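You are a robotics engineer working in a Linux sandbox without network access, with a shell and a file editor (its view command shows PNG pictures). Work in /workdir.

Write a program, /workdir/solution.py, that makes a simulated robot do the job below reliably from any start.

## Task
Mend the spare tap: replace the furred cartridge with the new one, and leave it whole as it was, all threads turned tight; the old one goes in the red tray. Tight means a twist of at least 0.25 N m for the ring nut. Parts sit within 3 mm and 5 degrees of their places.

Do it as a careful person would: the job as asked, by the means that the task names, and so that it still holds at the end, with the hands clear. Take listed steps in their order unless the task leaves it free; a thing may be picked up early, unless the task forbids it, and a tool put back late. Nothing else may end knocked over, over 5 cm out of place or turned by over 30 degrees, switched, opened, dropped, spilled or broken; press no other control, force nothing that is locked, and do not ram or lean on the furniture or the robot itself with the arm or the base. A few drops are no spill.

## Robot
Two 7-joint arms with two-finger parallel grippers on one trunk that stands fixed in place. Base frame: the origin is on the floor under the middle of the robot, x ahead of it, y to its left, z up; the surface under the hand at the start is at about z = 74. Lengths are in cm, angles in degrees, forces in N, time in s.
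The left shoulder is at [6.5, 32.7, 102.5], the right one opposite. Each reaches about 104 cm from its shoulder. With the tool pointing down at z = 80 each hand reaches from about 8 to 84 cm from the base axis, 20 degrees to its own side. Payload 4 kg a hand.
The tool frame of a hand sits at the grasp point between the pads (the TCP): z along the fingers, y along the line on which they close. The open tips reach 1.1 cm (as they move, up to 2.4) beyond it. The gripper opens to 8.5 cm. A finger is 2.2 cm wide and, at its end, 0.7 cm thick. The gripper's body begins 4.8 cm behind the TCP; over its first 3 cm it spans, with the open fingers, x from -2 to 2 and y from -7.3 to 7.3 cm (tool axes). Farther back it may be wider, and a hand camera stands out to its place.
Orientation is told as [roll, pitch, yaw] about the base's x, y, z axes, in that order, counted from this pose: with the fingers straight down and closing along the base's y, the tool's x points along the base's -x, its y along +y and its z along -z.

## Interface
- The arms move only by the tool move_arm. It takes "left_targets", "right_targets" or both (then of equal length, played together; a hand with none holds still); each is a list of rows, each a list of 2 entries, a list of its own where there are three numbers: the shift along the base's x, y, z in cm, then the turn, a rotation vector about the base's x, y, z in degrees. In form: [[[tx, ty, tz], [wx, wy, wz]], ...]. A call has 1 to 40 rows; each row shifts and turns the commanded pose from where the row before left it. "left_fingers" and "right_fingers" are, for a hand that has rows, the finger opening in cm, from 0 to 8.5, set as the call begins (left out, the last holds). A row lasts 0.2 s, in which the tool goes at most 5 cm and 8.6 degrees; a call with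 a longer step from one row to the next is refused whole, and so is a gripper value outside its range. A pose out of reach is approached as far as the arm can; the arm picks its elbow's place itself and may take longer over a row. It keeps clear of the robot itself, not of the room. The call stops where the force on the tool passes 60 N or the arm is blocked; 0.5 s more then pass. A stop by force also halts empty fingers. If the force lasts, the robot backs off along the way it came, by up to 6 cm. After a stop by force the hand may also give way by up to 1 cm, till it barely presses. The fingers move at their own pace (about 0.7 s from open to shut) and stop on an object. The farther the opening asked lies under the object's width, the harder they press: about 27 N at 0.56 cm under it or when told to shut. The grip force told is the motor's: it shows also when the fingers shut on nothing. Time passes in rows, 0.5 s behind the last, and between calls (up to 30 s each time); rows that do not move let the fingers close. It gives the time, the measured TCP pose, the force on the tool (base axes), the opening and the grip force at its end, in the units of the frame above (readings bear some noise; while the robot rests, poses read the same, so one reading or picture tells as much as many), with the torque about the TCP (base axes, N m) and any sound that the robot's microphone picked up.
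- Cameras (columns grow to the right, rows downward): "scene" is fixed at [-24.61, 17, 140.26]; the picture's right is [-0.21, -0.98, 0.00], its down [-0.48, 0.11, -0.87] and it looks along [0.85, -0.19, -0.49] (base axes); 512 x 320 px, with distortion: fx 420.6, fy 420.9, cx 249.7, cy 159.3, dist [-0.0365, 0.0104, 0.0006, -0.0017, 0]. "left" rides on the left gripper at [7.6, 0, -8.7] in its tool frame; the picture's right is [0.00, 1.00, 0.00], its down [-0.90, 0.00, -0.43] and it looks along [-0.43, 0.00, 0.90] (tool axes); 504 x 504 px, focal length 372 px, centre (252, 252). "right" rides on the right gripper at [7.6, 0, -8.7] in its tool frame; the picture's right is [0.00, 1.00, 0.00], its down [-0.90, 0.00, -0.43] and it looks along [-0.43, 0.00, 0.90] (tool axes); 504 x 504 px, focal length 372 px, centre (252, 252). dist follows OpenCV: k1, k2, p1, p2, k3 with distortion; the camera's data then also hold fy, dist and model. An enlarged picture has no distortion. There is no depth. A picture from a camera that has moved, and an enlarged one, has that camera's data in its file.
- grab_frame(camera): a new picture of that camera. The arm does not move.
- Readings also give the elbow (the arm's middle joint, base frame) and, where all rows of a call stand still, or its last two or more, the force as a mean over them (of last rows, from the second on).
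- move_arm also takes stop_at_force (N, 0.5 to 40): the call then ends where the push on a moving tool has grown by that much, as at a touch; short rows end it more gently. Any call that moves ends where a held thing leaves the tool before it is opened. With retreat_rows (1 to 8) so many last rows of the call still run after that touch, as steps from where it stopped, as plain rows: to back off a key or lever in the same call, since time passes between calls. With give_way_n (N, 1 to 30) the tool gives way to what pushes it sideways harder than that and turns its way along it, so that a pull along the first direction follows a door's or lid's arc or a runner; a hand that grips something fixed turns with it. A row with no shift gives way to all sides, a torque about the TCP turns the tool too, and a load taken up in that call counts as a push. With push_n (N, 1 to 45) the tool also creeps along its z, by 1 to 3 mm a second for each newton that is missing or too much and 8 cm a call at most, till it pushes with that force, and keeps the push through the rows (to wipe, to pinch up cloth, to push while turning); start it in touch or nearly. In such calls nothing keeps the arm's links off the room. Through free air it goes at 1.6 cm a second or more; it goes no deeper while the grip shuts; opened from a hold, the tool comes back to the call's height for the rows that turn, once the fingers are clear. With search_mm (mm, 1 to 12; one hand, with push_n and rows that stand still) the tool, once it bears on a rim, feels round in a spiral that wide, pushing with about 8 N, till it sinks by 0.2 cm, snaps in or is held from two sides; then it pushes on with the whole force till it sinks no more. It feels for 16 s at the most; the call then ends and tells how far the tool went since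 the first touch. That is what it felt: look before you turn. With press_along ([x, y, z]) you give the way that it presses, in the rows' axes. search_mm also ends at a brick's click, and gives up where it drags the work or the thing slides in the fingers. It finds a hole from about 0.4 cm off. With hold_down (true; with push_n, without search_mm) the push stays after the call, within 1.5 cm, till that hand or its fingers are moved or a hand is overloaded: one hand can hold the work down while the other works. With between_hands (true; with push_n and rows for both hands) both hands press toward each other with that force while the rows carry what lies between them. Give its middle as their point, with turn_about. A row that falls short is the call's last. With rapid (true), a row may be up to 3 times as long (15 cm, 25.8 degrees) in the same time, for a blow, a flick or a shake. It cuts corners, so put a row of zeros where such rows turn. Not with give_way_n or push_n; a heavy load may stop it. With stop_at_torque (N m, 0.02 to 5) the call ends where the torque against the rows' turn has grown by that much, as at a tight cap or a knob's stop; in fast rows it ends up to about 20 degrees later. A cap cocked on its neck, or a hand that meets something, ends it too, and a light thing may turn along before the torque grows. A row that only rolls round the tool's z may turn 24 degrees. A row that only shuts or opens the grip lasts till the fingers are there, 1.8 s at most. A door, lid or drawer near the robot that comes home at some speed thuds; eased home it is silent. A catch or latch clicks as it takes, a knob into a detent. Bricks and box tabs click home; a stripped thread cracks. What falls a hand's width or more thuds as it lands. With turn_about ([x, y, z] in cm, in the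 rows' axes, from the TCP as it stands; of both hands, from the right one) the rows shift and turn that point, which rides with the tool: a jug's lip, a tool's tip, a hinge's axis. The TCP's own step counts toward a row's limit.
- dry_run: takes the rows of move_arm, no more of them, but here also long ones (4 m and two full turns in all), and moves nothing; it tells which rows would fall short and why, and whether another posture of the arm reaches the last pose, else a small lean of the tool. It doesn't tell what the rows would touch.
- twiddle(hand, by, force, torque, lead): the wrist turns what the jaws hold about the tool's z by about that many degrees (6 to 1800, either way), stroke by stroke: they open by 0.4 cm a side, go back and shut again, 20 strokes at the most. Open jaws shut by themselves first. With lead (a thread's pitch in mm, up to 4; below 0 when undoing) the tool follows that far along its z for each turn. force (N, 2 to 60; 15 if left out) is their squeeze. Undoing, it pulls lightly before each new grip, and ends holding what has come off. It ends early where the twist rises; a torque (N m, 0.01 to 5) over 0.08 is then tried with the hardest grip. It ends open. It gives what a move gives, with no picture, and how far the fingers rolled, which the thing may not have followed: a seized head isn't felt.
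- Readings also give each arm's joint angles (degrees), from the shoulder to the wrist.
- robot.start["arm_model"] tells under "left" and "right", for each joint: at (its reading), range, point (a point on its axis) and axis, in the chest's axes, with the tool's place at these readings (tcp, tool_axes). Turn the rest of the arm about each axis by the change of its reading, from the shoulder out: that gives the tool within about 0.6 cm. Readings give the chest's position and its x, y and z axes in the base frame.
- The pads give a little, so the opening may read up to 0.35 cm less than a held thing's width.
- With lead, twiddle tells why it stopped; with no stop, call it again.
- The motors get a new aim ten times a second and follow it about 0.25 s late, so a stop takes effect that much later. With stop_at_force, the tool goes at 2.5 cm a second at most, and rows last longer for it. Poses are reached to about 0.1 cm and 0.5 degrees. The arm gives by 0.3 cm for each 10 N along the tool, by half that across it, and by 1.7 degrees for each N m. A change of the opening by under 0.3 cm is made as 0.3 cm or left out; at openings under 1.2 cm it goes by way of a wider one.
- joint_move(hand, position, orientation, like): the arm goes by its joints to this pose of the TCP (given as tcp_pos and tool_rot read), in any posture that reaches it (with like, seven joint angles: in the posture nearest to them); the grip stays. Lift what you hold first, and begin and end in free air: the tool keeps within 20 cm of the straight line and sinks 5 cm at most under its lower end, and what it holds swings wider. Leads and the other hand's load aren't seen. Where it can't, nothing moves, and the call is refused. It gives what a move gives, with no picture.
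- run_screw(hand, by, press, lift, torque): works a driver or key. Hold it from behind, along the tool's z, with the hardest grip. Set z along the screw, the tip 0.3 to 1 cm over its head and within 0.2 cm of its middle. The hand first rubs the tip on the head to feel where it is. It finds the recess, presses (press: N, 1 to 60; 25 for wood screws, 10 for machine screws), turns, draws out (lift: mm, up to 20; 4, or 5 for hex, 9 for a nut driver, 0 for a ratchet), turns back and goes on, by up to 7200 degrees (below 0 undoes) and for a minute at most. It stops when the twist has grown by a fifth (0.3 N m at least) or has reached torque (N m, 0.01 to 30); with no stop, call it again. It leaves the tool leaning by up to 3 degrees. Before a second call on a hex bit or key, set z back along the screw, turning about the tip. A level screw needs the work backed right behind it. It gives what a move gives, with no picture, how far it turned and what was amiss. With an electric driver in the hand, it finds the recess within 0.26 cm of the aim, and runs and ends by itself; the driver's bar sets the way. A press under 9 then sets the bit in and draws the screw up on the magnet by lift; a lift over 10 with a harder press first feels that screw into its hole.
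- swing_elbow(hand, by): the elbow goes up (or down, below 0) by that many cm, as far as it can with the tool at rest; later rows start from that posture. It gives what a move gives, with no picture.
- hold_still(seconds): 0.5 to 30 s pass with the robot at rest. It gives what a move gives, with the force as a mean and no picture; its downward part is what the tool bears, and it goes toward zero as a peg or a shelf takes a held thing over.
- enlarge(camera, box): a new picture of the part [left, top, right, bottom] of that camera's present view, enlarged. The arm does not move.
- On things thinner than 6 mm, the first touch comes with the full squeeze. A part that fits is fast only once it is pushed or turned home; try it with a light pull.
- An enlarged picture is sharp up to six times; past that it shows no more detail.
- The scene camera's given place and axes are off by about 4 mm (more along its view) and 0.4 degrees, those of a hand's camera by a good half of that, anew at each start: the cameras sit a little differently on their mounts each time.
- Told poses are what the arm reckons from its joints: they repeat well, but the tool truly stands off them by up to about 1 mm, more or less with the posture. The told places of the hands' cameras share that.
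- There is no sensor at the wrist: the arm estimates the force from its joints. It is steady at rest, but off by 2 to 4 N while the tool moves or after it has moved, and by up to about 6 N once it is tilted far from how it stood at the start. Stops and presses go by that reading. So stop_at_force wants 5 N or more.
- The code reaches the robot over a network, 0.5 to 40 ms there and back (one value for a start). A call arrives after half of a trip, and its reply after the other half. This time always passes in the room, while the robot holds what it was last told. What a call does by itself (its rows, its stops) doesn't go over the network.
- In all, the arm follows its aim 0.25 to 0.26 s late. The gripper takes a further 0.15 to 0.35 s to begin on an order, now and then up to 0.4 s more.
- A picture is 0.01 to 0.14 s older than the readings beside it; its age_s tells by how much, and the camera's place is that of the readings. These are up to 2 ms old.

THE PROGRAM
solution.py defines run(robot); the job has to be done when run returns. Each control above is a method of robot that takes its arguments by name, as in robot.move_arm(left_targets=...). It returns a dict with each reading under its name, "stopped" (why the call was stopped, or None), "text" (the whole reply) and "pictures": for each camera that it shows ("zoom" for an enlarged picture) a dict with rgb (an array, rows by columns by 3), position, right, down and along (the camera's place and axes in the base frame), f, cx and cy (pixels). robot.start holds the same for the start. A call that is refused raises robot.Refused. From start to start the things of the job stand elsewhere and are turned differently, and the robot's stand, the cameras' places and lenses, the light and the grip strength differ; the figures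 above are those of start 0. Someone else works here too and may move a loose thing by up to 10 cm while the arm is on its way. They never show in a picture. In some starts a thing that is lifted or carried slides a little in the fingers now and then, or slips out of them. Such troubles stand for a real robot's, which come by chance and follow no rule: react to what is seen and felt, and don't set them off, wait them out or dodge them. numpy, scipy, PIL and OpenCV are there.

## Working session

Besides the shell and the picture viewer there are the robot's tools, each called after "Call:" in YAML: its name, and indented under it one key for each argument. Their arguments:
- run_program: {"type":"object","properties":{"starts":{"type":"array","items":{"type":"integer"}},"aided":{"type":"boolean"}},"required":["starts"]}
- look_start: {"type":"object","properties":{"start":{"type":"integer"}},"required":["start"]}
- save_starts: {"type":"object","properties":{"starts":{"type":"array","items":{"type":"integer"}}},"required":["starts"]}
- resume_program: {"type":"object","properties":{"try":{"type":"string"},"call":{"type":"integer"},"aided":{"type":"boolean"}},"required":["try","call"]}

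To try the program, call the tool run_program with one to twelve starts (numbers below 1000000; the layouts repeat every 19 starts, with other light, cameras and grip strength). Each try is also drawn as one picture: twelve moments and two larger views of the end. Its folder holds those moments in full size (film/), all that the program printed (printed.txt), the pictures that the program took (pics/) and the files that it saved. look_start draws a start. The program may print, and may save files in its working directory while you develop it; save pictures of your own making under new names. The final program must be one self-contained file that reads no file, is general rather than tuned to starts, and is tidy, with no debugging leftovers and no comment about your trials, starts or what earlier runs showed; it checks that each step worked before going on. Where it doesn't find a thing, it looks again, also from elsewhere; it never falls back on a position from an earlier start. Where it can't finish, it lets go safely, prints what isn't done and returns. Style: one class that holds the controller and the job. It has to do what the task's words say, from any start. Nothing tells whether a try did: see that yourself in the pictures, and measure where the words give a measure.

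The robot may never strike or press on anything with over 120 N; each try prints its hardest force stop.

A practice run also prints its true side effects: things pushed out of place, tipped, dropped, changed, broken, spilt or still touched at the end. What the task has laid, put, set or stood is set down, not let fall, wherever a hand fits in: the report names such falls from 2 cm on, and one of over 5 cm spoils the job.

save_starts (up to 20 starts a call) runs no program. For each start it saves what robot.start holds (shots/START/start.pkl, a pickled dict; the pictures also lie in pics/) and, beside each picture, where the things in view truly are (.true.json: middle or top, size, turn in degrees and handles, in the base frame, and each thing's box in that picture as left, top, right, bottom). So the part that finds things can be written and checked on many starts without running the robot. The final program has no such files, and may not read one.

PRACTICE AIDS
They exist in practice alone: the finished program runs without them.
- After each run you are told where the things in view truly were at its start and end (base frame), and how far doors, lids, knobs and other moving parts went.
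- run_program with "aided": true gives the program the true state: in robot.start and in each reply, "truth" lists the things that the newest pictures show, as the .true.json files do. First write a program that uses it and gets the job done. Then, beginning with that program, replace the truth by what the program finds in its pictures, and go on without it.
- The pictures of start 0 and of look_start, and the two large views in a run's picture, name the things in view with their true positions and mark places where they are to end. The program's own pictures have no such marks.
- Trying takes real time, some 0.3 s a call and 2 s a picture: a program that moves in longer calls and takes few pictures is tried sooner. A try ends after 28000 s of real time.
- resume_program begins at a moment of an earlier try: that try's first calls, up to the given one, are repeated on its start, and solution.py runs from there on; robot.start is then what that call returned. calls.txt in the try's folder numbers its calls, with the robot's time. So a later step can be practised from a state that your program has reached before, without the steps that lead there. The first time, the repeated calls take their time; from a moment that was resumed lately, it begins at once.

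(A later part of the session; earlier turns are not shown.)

```bash
cd /workdir && wc -l src/*.py && cat src/a_head.py && cat dev/build.sh dev/ed.py dev/wrap.py
```

```text
  296 src/a_head.py
  171 src/b_find.py
  840 src/c_job.py
 1307 total
"""Mends the spare tap: lever off, ring nut off, old cartridge into the red tray,
new cartridge in, ring nut on and tight, lever back on as it pointed before.

Lengths are in cm and angles in degrees. A pose is a 4 x 4 matrix in the base frame. A part's
own frame lies in the middle of its underside, with z along its axis and x along its handle.
"""
from contextlib import suppress
from itertools import product
from types import SimpleNamespace as Record

import cv2
import numpy as np
from scipy.spatial.transform import Rotation

TABLE = 74.0
X, Y, Z = np.eye(3)
SIDE = {"left": 1, "right": -1}


# ---------------------------------------------------------------- poses

def frame(position=(0, 0, 0), turn=(0, 0, 0)):
    """The pose with this position and this rotation vector."""
    pose = np.eye(4)
    pose[:3, :3] = Rotation.from_rotvec(np.array(turn, float), degrees=True).as_matrix()
    pose[:3, 3] = position
    return pose


def shifted(pose, shift):
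    return frame(shift) @ pose


def carried(pose, points):
    return np.asarray(points, float) @ pose[:3, :3].T + pose[:3, 3]


def inverse(pose):
    return np.linalg.inv(pose)


def bearing(vector):
    return float(np.degrees(np.arctan2(vector[1], vector[0])))


def heading(angle):
    return np.array([np.cos(np.radians(angle)), np.sin(np.radians(angle)), 0.0])


def wrapped(angle, period=360):
    return (angle + period / 2) % period - period / 2


def apart(a, b):
    """The level distance between two points."""
    return float(np.hypot(a[0] - b[0], a[1] - b[1]))


def tilt(poses):
    return np.degrees(np.arccos(np.clip(poses[..., 2, 2], -1, 1)))


def turn_between(a, b):
    """The rotation vector that turns pose a into pose b."""
    return Rotation.from_matrix(b[:3, :3] @ a[:3, :3].T).as_rotvec(degrees=True)


# ---------------------------------------------------------------- shapes

def shape(colour, profile=(), bars=()):
    """A turned body, given as its closed (radius, height) profile, with boxes (pose, size) on it."""
    section = np.zeros((600, 200), np.uint8)
    if profile:
        mirrored = [(-r, z) for r, z in profile]
        for half in (profile, mirrored):
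            cv2.fillPoly(section, [np.round((np.array(half) + (0.2, 0.2)) * 50).astype(np.int32)], 1)
    return Record(colour=colour, profile=list(profile), bars=list(bars),
                  section=cv2.erode(section, np.ones((5, 5), np.uint8)) > 0)


CARTRIDGE = [(0, 0), (1.75, 0), (1.75, 4.03), (1.2, 4.03), (1.2, 5.0), (0.48, 5.0), (0.48, 6.76), (0, 6.76)]
SHAPES = {
    "new cartridge": shape("blue", CARTRIDGE),
    "old cartridge": shape("furred", CARTRIDGE),
    "stem": shape("brass", [(0, 5.0), (0.48, 5.0), (0.48, 6.76), (0, 6.76)]),
    "ring nut": shape("brass", [(2.27, 0), (2.55, 0), (2.55, 2.7), (2.3, 3.35), (1.32, 3.35), (1.32, 2.82), (2.27, 2.82)]),
    "lever": shape("steel", [(0.6, 0), (2.1, 0), (2.1, 2.0), (1.96, 2.66), (0, 3.0), (0, 1.8), (0.6, 1.8)],
                   [(frame((5.3, 0, 3.05), -12 * Y), (7.6, 1.55, 0.4))]),
    "tray": shape("red", bars=[(frame((0, 0, 1.1)), (10.0, 8.5, 2.2))]),
    "base": shape("wood", bars=[(frame((0, 0, 0.6)), (8.0, 8.0, 1.2))]),
    "body": shape("steel", [(0, 1.2), (2.75, 1.2), (2.75, 1.6), (2.25, 1.6), (2.25, 7.6), (2.1, 7.6), (2.1, 8.6),
                           (1.8, 8.6), (1.8, 6.4), (0, 6.4)],
                  [(frame((6.3, 0, 5.45), -14 * Y), (9.6, 1.7, 1.7))]),
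}
CORNERS = np.array(list(product((-0.5, 0.5), repeat=3)))


def ring(radius, height, count):
    angle = np.arange(count) * 2 * np.pi / count
    return np.stack([radius * np.cos(angle), radius * np.sin(angle), np.full(count, height)], 1)


def convex_pieces(form):
    """Point sets whose hulls together fill a shape."""
    bands = zip(form.profile, form.profile[1:])
    return ([np.vstack([ring(*a, 28), ring(*b, 28)]) for a, b in bands if a[1] < b[1]]
            + [carried(pose, CORNERS * size) for pose, size in form.bars])


def outline(name):
    return np.vstack(convex_pieces(SHAPES[name]))


def inside(form, points):
    radius = np.hypot(points[..., 0], points[..., 1])
    rows = np.clip(np.round((points[..., 2] + 0.2) * 50), 0, 599).astype(int)
    within = form.section[rows, np.clip(np.round((radius + 0.2) * 50), 0, 199).astype(int)]
    for pose, size in form.bars:
        within = within | (np.abs(carried(inverse(pose), points)) < np.array(size) / 2 - 0.04).all(-1)
    return within


def edges(form, eye):
    """Points and directions along a shape's creases and along its outline as seen from eye."""
    points, directions = [], []

    def line(a, b):
        count = int(np.linalg.norm(b - a) / 0.2) + 2
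        points.append(np.linspace(a, b, count))
        directions.append(np.tile((b - a) / np.linalg.norm(b - a), (count, 1)))

    for (r, z), (r_next, z_next) in zip(form.profile, form.profile[1:] + form.profile[:1]):
        if r > 0:
            points.append(ring(r, z, int(20 + 24 * r)))
            directions.append(np.cross(Z, points[-1]) / r)
        if r == r_next and z < z_next and 0 < r < np.hypot(*eye[:2]):
            for side in (-1, 1):
                rim = r * heading(bearing(eye) + side * np.degrees(np.arccos(r / np.hypot(*eye[:2]))))
                line(rim + z * Z, rim + z_next * Z)
    for pose, size in form.bars:
        corners = carried(pose, CORNERS * size)
        for corner, bit in product(range(8), (1, 2, 4)):
            if not corner & bit:
                line(corners[corner], corners[corner | bit])
    return np.vstack(points), np.vstack(directions)


# ---------------------------------------------------------------- pictures

def project(view, points):
    local = (np.asarray(points) - view.camera[:3, 3]) @ view.camera[:3, :3]
    return view.focal * local[..., :2] / np.maximum(local[..., 2:], 1.0) + view.centre


def back_project(view, height):
    """For each pixel: the point at this height that it shows."""
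    pixels = np.dstack(np.meshgrid(np.arange(view.size[1]), np.arange(view.size[0])))
    rays = np.dstack([(pixels - view.centre) / view.focal, np.ones(view.size)]) @ view.camera[:3, :3].T
    return view.camera[:3, 3] + rays * (height - view.camera[2, 3]) / np.minimum(rays[..., 2:], -0.05)


def covered(view, pieces):
    """The pixels that these convex point sets cover."""
    mask = np.zeros(view.size, np.uint8)
    for points in pieces:
        pixels = np.round(np.clip(project(view, points), -3000, 3000) * 8).astype(np.int32)
        cv2.fillConvexPoly(mask, cv2.convexHull(pixels), 1, shift=3)
    return mask > 0


def silhouette(view, things):
    return covered(view, [carried(pose, piece) for name, pose in things for piece in convex_pieces(SHAPES[name])])


def grown(mask, pixels):
    return cv2.dilate(mask.astype(np.uint8), cv2.getStructuringElement(cv2.MORPH_ELLIPSE, (2 * pixels + 1,) * 2)) > 0


def depth_in(mask):
    """For each pixel of a mask: how far it is from the mask's border."""
    return cv2.distanceTransform(mask.astype(np.uint8), cv2.DIST_L2, 5)


def sampled(image, pixels):
    """The image's values at an array (rows, columns, 2) of places; zero outside it."""
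    return cv2.remap(image, pixels.astype(np.float32), None, cv2.INTER_LINEAR, borderMode=cv2.BORDER_CONSTANT)


def edge_tensor(rgb):
    level = cv2.GaussianBlur(np.log(rgb.astype(np.float32) + 20), (0, 0), 0.9)
    across, down = (cv2.Scharr(level, -1, *order, scale=1 / 32) for order in ((1, 0), (0, 1)))
    return np.dstack([(across * across).sum(2), (across * down).sum(2), (down * down).sum(2)])


def with_sheen(green, pale, tensor):
    """Adds to the green pixels the paler ones that join them without an edge between."""
    smooth = pale & (tensor[..., 0] + tensor[..., 2] < 0.045 ** 2)
    _, patches = cv2.connectedComponents(smooth.astype(np.uint8), connectivity=4)
    greenness = np.bincount(patches.ravel(), green.ravel()) / np.maximum(np.bincount(patches.ravel()), 1)
    return green | (smooth & (greenness[patches] > 0.3))


def colour_masks(rgb, tensor):
    """Sorts the pixels by colour, with the green of the table as the reference for the light's cast."""
    level = np.log(cv2.GaussianBlur(rgb.astype(np.float32), (0, 0), 1.0) + 8)
    red, blue = level[..., 0] - level[..., 1], level[..., 2] - level[..., 1]
    green = (red < -0.22) & (blue > -0.35) & (blue < 0.15) & (level[..., 1] > 4)
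    enough = green.mean() > 0.03
    red = red - (np.median(red[green]) if enough else -0.36)
    blue = blue - (np.median(blue[green]) if enough else -0.06)
    pale = (red < 0.24) & (blue > -0.2) & (blue < 0.11) & (level[..., 1] > 3.7)
    return {"table": with_sheen(pale & (red < 0.11), pale, tensor),
            "blue": (blue > 0.35) & (red < 0.15),
            "brass": (blue < -0.5) & (red < 0.8),
            "wood": (blue < -0.15) & (red > 0.25) & (red < 0.8),
            "red": red > 0.85,
            "steel": (red > 0.11) & (red < 0.6) & (blue > -0.1) & (blue < 0.35),
            "furred": (red > 0.11) & (red < 0.6) & (blue > -0.18) & (blue < 0.1)}


def backdrop(view, free):
    """The areas, such as floor and leaflets, that are too broad to be a part and cannot bear one."""
    plain = free & ~(view.masks["table"] | view.masks["wood"] | view.masks["red"])
    radius = int(4.5 * view.focal / (view.camera[2, 3] - TABLE))
    disc = cv2.getStructuringElement(cv2.MORPH_ELLIPSE, (2 * radius + 1,) * 2).astype(np.float32)
    filled, seen = (cv2.filter2D(mask.astype(np.float32), -1, disc / disc.sum()) for mask in (plain, free))
    outside = (filled < 0.92 * seen) | (seen < 0.4)
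    return plain & (depth_in(outside) < radius) & ~view.once_bare


def visible_edges(view, things, others=()):
    """The edge points of these things that the camera sees, with their normals in the picture."""
    eye = view.camera[:3, 3]
    found = [(pose, *edges(SHAPES[name], carried(inverse(pose), eye))) for name, pose in things]
    points = np.vstack([carried(pose, local) for pose, local, _ in found])
    directions = np.vstack([along @ pose[:3, :3].T for pose, _, along in found])
    rays = (eye - points) / np.linalg.norm(eye - points, axis=1, keepdims=True)
    steps = points[:, None] + rays[:, None] * (np.linspace(0.25, 3.7, 36) ** 2)[:, None]
    pixels = project(view, points)
    seen = sampled(view.clear, pixels[None])[0] > 0.99
    for name, pose in [*things, *others]:
        seen &= ~inside(SHAPES[name], carried(inverse(pose), steps)).any(1)
    tangents = (project(view, points + 0.01 * directions) - pixels)[seen]
    normals = tangents[:, ::-1] * (1, -1) / (np.linalg.norm(tangents, axis=1, keepdims=True) + 1e-9)
    return points[seen], normals


def edge_support(view, points, normals):
    """For each row of points: how well the picture bears out edges there, from 0 to 1."""
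    xx, xy, yy = np.moveaxis(sampled(view.tensor, project(view, points)), -1, 0)
    normal = xx * normals[:, 0] ** 2 + 2 * xy * normals[:, 0] * normals[:, 1] + yy * normals[:, 1] ** 2
    strength = np.sqrt(np.maximum(normal - 4 * (xx + yy - normal), 0))
    return (strength / (strength + 0.04)).mean(1)


def fit_edges(view, things, shifts, turns=(), others=(), rounds=4):
    """Moves things as one, by up to the given shifts and rotation vectors, onto the picture's edges.

    Returns the first thing's new pose and the support that the picture gives it.
    """
    moves = np.array([[*s, 0, 0, 0] for s in shifts] + [[0, 0, 0, *t] for t in turns], float)
    support, span = 0.0, 1.0
    for _ in range(rounds):
        points, normals = visible_edges(view, things, others)
        if len(points) < 30:
            return things[0][1], 0.0
        origin = carried(things[0][1], 2 * Z)
        effects = moves[:, None, :3] + np.cross(np.radians(moves[:, None, 3:]), points - origin)
        reaches = [np.abs(((project(view, points + e) - project(view, points)) * normals).sum(1)).mean() for e in effects]
        counts = np.clip(np.ceil(np.array(reaches) * span / 1.2), 2, 0.5 * 9000 ** (1 / len(moves))).astype(int)
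        amounts = span * np.array(list(product(*[np.linspace(-1, 1, 2 * n + 1) for n in counts])))
        scores = np.concatenate([edge_support(view, points + np.tensordot(part, effects, 1), normals)
                                 for part in np.array_split(amounts, len(amounts) // 1000 + 1)])
        move, support = amounts[scores.argmax()] @ moves, float(scores.max())
        change = frame(origin + move[:3], move[3:]) @ frame(-origin)
        things = [(name, change @ pose) for name, pose in things]
        span *= min(0.45, 1.6 / counts.min())
    return things[0][1], support


def fit_freely(view, name, pose, others):
    """Fits a part that may lean any way, from coarse edges to fine. Returns its pose and support."""
    scales = [(Record(**{**vars(view), "tensor": cv2.GaussianBlur(view.tensor, (0, 0), blur)}), span)
              for blur, span in ((3.0, 1.0), (1.5, 0.4))]

    def refined(start, image, span, rounds):
        turns = start[:3, :3].T[:3 if SHAPES[name].bars else 2]
        return fit_edges(image, [(name, start)], span * (view.camera[:3, :3] * (1.0, 1.0, 1.5)).T, 16 * span * turns, others, rounds)

    trials = []
    for lean in [0 * X] + [28 * heading(angle) for angle in range(0, 360, 60)]:
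        trial = pose @ frame(2 * Z, lean) @ frame(-2 * Z)
        for image, span in scales:
            trial, _ = refined(trial, image, span, 1)
        trials.append(refined(trial, view, 0.2, 1))
    return refined(max(trials, key=lambda trial: trial[1])[0], view, 0.25, 3)
#!/bin/bash
cd /workdir; cat src/a_head.py src/b_find.py src/c_job.py > solution.py
python3 - "$@" <<'P'
import sys
w=open('dev/wrap.py').read()
open('solution.py','a').write(w.replace('#EXTRA',open(sys.argv[1]).read() if len(sys.argv)>1 else ''))
P
python3 -c "import solution" ; rm -rf __pycache__
def edit(p,*pairs):
    s=open(p).read()
    for a,b in pairs:
        assert s.count(a)==1,(a,s.count(a))
        s=s.replace(a,b)
    open(p,'w').write(s)
def cut(p,a,b,new):
    s=open(p).read(); i=s.index(a); j=s.index(b,i); open(p,'w').write(s[:i]+new+s[j:])
J='src/c_job.py'; F='src/b_find.py'; H='src/a_head.py'


# ===== development wrapper (logging only) =====
import pickle, contextlib, traceback, sys, time
np.set_printoptions(suppress=True)
TN={'lever':'tap lever','ring nut':'ring nut','old cartridge':'old cartridge','new cartridge':'new cartridge','tray':'red tray'}
MID={'lever':(3.5,0,2.05),'ring nut':(0,0,1.65),'old cartridge':(0,0,3.4),'new cartridge':(0,0,3.4),'tray':(0,0,0.4)}
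class Dev(TapMender):
    def __init__(s,robot):
        s.tr={}; s.n=0; s.nl=0; s.E=[]; s.G=0; s.seen(robot.start); super().__init__(robot)
    def seen(s,r):
        for t in r.get('truth',[]):
            if t['name']=='red tray' and 'top' not in t: continue
            n=t['name']
            if 'cartridge' in n and n!='new cartridge': n='old cartridge'
            s.tr[n]=t
    def call(s,control,**k):
        ok=super().call(control,**k); r=s.reading; s.seen(r); s.n+=1; h=s.hand
        who=[f.name for f in traceback.extract_stack()[:-1] if f.name not in('call','move','run','mend','<module>','bring','<genexpr>','look')][-2:]
        ex=[l[:150] for l in r['text'].split('\n') if not l.startswith(('t:','left_','right_','chest')) and 'joints allow' not in l and 'so far' not in l and l.strip()]
        s.E.append(r[h+'_elbow']); s.G=max(s.G,r[h+'_gripper_force'])
        if control!='grab_frame':
            print(f"{s.n:3d} {r['t']:6.1f} {'/'.join(who):24s} {h[0]}",r[h+'_tcp_pos'],r[h+'_tool_rot'],'F',r[h+'_wrist_force'],'Mz',r[h+'_moment'][2],'g',r[h+'_finger_gap'],'J',[round(x) for x in r[h+'_joint angles'][4:]],'E',[round(x) for x in r[h+'_elbow']], ('>> '+' | '.join(ex)) if ex else '')
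        return ok
    def make_view(s,p,hand):
        v=super().make_view(p,hand); s.nl+=1
        who=[f.name for f in traceback.extract_stack()[:-1] if f.name not in('look','run','mend','<module>','bring','recognise')][-1]
        cv2.imwrite(f'v{s.nl:02d}.png',np.asarray(p['rgb'])[...,::-1])
        pickle.dump(dict(pic={k:x for k,x in p.items() if k!='rgb'},hand=hand,r={k:x for k,x in s.reading.items() if k not in('pictures','arm_model')},truth=dict(s.tr),places=dict(s.places),tap=s.tap,held=s.held,grip=s.grip,mount=s.mounts[hand],who=who,ground=np.packbits(s.ground)),open(f'v{s.nl:02d}.pkl','wb'))
        print(f'    v{s.nl:02d} {who}')
        return v
    def err(s,name,pose):
        t=s.tr.get(TN[name]); c=carried(pose,MID[name]); o=f'v{s.nl} at {np.round(pose[:3,3],1)} tilt {tilt(pose):.0f}'
        if t is None: return o
        return o+f" err {np.round(c-np.array(t.get('centre',t.get('top'))),2)}"+(f" eyaw {wrapped(bearing(pose[:,0])+90-t['yaw']):.1f}" if name=='lever' else '')+(f" ttilt {t['tilt']}" if t.get('tilt') else '')
    def note(s,kind,*a):
        if kind=='grip': print('  #',kind,a[0],s.err(a[0],a[1]),np.round(a[2:],2), 'in tool %s'%np.round(carried(inverse(s.tool()),a[1][:3,3]),2))
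        elif kind=='find':
            t=s.tr.get(TN[a[0]],{})
            print('  #',kind,a[0],*([None,f'v{s.nl}',t.get('centre'),t.get('tilt')] if not a[1] else [s.err(a[0],a[1].pose),'c %.2f s %.2f v %.2f'%(a[1].colour,a[1].support,a[1].sight)]))
        else: print('  #',kind,*[np.round(x,2) if isinstance(x,float) else x for x in a],*(['nut',s.tr['ring nut']['centre'][2],s.tr['ring nut']['yaw']] if kind=='stroke' and 'ring nut' in s.tr else []))
    def solve_sightings(s):
        super().solve_sightings(); m=inverse(s.told_mounts[s.hand])@s.mounts[s.hand]
        res=[np.round(carried(c@m,p)-carried(s.tap,11*Z),2).tolist() for c,p,_ in s.sightings]
        if len(res)>2: print('  # tap',np.round(s.tap[:2,3],2),'yaws',[round(y,1) for *_,y in s.sightings],'mount',np.round(m[:3,3],2),'res',res,'true',s.tr.get('ring nut',{}).get('centre'))
Job=Dev
#EXTRA
def run(robot):
    with open('log.txt','w') as f, contextlib.redirect_stdout(f):
        d=Job(robot); t=time.process_time(); msg=''
        try: d.mend()
        except Exception as e: traceback.print_exc(file=f); msg='CRASH '+repr(e)
    log=open('log.txt').read().split('\n')
    print(msg,' '.join(l.replace('; trying again','').replace('it slipped out of the fingers','slip').split(' Not done')[0] for l in log if l.startswith(('The ','Stopped','DROP'))),d.hand,'looks',d.nl,'cpu %.0f'%(time.process_time()-t),'grip',d.G,'Ez',min(e[2] for e in d.E),'Ey',min(e[1] for e in d.E[8:]),max(e[1] for e in d.E[8:]),'LEANT'*any('leant' in l for l in log),'inserts',sum('# insert' in l for l in log),'twists',*[l.split()[2] for l in log if '# prove' in l])
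```

```bash
cd /workdir && cat src/b_find.py
```

```text
# ---------------------------------------------------------------- finding things

def top_view(x, y, rows, columns):
    """A view straight down on a patch of the table, at four pixels to the centimetre."""
    return Record(camera=frame((x, y, TABLE + 1e4), 180 * X), focal=4e4, size=(rows, columns),
                  centre=np.array([columns // 2, rows // 2]))


PLAN = top_view(55, 0, 400, 360)
STAMP = top_view(0, 0, 91, 91)
GRID = np.dstack([*np.meshgrid(55 + (np.arange(360) - 180) / 4, (200 - np.arange(400)) / 4), np.zeros((400, 360))])
UPRIGHT = frame(TABLE * Z)
PALM = CORNERS * (3.0, 8.0, 1.0) - 5.7 * Z


def rectified(view, image, height):
    """The picture laid out on the plan, as if all that it shows were at this height."""
    return sampled(image.astype(np.float32), project(view, GRID + height * Z))


def finger_pieces(gap):
    """Convex point sets in the tool's frame that hold the fingers and the palm."""
    tip, inner = 2.45 - 1.35 * (gap / 8.5) ** 2.8, gap / 2
    levels = [[(1.1, inner, inner + 0.7, tip), (1.1, inner, inner + 0.7, tip - 3.8)],
              [(0.7, inner + 0.5, inner + 1.2, tip - 1.5), (1.0, inner + 0.5, inner + 1.9, tip - 4.2)],
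              [(1.2, inner + 0.2, inner + 2.2, tip - 4.8), (1.7, 1.0, 6.4 + gap / 10, -5.5)]]
    fingers = [np.array([(x * half, side * y, z) for half, *across, z in piece for y in across for x in (-1, 1)])
               for piece in levels for side in (-1, 1)]
    return fingers + [PALM]


def share(mask, region):
    return float(mask[region].mean()) if region.any() else 0.0


def resting(name, *turns):
    """A part turned by these rotation vectors, one after the other, with its lowest point on the table."""
    pose = np.eye(4)
    for turn in turns:
        pose = frame(turn=turn) @ pose
    return shifted(pose, (TABLE - carried(pose, outline(name))[:, 2].min()) * Z)


RESTS = {"tray": [UPRIGHT],
         "lever": [UPRIGHT, resting("lever", 187 * Y),
                   *[resting("lever", -spin * side * Z, lean * side * X) for spin, lean in ((8, 90), (25, 56)) for side in (-1, 1)]],
         "ring nut": [UPRIGHT, resting("ring nut", 90 * Y), resting("ring nut", 180 * Y)],
         "old cartridge": [UPRIGHT, resting("old cartridge", 90 * Y)],
         "new cartridge": [UPRIGHT, resting("new cartridge", 90 * Y)]}


def rated(view, name, pose, support, others):
    """A fitted pose with how well the colours in and around its outline agree, and how much is in sight."""
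    whole, raised = silhouette(view, [(name, pose)]), pose[2, 3] > TABLE + 5
    free = (view.clear > 0) & ~silhouette(view, [other for other in others if other[0] != "base" and not raised])
    body, around = whole & free, grown(whole, 9) & ~grown(whole, 3) & free
    coloured = view.masks[SHAPES[name].colour]
    colour = -0.7 * share(coloured, around)
    if name.endswith("cartridge"):
        stem = silhouette(view, [("stem", pose)]) & free
        body &= ~stem
        colour -= max(0.0, 0.4 - share(view.masks["brass"] | view.masks["wood"], stem)) * (stem.sum() > 150)
    colour += share(coloured, body) - (name == "lever") * share(view.masks["brass"], body)
    points = carried(pose, outline(name))
    pixels = project(view, points)
    sight = share(free, whole) * np.mean((pixels >= 0).all(1) & (pixels < view.size[::-1]).all(1))
    alone = share(view.masks["table"] | view.masks["red"], around) > 0.8 and colour > 0.45 and sight > 0.7
    clashes = not raised and any(inside(SHAPES[other], carried(inverse(place), points)).mean() > 0.08 for other, place in others)
    return Record(fresh=share(view.once_bare, body), bare=share(view.masks["table"] | view.masks["red"], around), back=share(view.backdrop, around), clashes=clashes, pose=pose, support=support, colour=colour, sight=sight, score=colour + 3 * support, alone=alone,
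                  credible=support > (0.42 if raised else 0.36 if alone else 0.53) and not clashes)


def is_round(name, pose):
    """Whether a thing in this pose looks the same however it is turned on the table."""
    return not SHAPES[name].bars and abs(pose[2, 2]) > 0.99


def match(view, name, pose, others):
    """Fits and rates a loose thing near this pose, keeping its height and lean."""
    turns = [] if is_round(name, pose) else [9 * Z]
    return rated(view, name, *fit_edges(view, [(name, pose)], [1.1 * X, 1.1 * Y], turns, others), others)


def proposals(view, name, rest, free):
    """The poses where the outline of a thing resting so stands out best in its colour."""
    height = np.median(carried(rest, outline(name))[:, 2]) + 0.4
    mirroring = (name == "lever") & view.once_bare & grown(view.tensor[..., 0] + view.tensor[..., 2] > 0.05 ** 2, 3)
    plan = rectified(view, np.select([view.masks[SHAPES[name].colour], mirroring, ~view.backdrop], [1.0, 0.4, -1.0]) * free, height)
    yaws, layers = [0] if is_round(name, rest) else range(0, 360, 10), []
    for yaw in yaws:
        stamp = silhouette(STAMP, [(name, frame(turn=yaw * Z) @ rest)])
        around = grown(stamp, 5) & ~grown(stamp, 2)
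        layers.append(cv2.filter2D(plan, -1, (stamp / stamp.sum() - 0.6 * around / around.sum()).astype(np.float32)))
    layers, poses = np.array(layers) * view.extent, []
    peak = layers.max()
    while len(poses) < 18 and layers.max() > max(0.4, 0.8 * peak):
        layer, row, column = np.unravel_index(layers.argmax(), layers.shape)
        poses.append(frame(GRID[row, column], yaws[layer] * Z) @ rest)
        alike = np.abs(wrapped(np.array(yaws) - yaws[layer])) < 15
        layers[alike, max(row - 14, 0):row + 15, max(column - 14, 0):column + 15] = 0
    return poses


def table_matches(view, name, others):
    """Matches for a loose thing anywhere on the table, in each of its resting poses."""
    free = (view.clear > 0) & ~silhouette(view, [other for other in others if other[0] != "base"])
    return [match(view, name, pose, others) for rest in RESTS[name] for pose in proposals(view, name, rest, free)]


def is_plain(found):
    return found.credible and found.support > 0.57 and found.colour > 0.3 and found.sight > 0.6


def best_match(view, name, matches, others):
    """The best credible match, or None. Unless it is plain or stands alone, the part may lean on something."""
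    likely = sorted((m for m in matches if m.colour > 0.2 and m.sight > 0.35), key=lambda m: -m.score)
    credible = [m for m in likely if m.credible and m.score > 1.65]
    if name != "tray" and not any(is_plain(m) or m.alone for m in credible[:1]):
        for start in [m for m in likely if m.sight > 0.6][:2]:
            found = rated(view, name, *fit_freely(view, name, start.pose, others), others)
            lowest = carried(found.pose, outline(name))[:, 2].min()
            better = found.support > max(0.52, start.support + 0.06) and found.colour > 0.3
            if found.credible and better and lowest > TABLE - 0.6 and (tilt(found.pose) > 8 or lowest > TABLE + 5):
                found.pose = shifted(found.pose, max(0.0, TABLE - lowest) * Z)
                credible.append(found)
    return max(credible, key=lambda m: m.score, default=None)


SEAT = {"base": 0.0, "body": 0.0, "old cartridge": 6.4, "new cartridge": 6.4, "ring nut": 7.7, "lever": 11.4}
WHOLE_TAP = ["base", "body", "ring nut", "lever"]


def assembled(tap, names):
    return [(name, tap @ frame(SEAT[name] * Z)) for name in names]


def find_tap(view):
    """The pose of the whole tap in this picture, with x along its spout, or None."""
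    brass = cv2.GaussianBlur(rectified(view, view.masks["brass"] * view.clear, TABLE + SEAT["ring nut"] + 2), (0, 0), 6)
    for _ in range(4):
        row, column = np.unravel_index(brass.argmax(), brass.shape)
        if brass[row, column] < 0.08:
            break
        cv2.circle(brass, (int(column), int(row)), 24, 0, -1)
        trials = [fit_edges(view, assembled(frame(GRID[row, column], yaw * Z) @ UPRIGHT, WHOLE_TAP),
                            [2.6 * X, 2.6 * Y], rounds=1) for yaw in range(0, 360, 12)]
        tap = max(trials, key=lambda trial: trial[1])[0]
        tap, support = fit_edges(view, assembled(tap, WHOLE_TAP), [0.9 * X, 0.9 * Y], [8 * Z])
        base, body, nut, lever = assembled(tap, WHOLE_TAP)
        wood = share(view.masks["wood"], silhouette(view, [base]) & ~silhouette(view, [body, nut, lever]))
        ring_seen = share(view.masks["brass"], silhouette(view, [nut]) & ~silhouette(view, [lever]))
        if wood > 0.35 and ring_seen > 0.25 and support > 0.4:
            return tap
    return None


def tap_matches(view, name, tap, others):
    """Matches for a part on the tap's axis, seated or not."""
    seat = tap @ frame(SEAT[name] * Z)
    if not sampled(view.clear, project(view, seat[None, None, :3, 3]))[0, 0] and apart(seat[:3, 3], view.camera[:3, 3]) > 12:
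        return []
    matches = []
    for yaw, lift in product(range(0, 360, 20) if name == "lever" else [0], (0.3, 1.3, 2.3)):
        pose, support = fit_edges(view, [(name, seat @ frame(lift * Z, yaw * Z))], [0.05 * X, 0.05 * Y, 0.6 * Z],
                                  [11 * Z] * (name == "lever"), others)
        matches.append(rated(view, name, pose, support, others))
        if support > 0.55:
            break
    return matches
```

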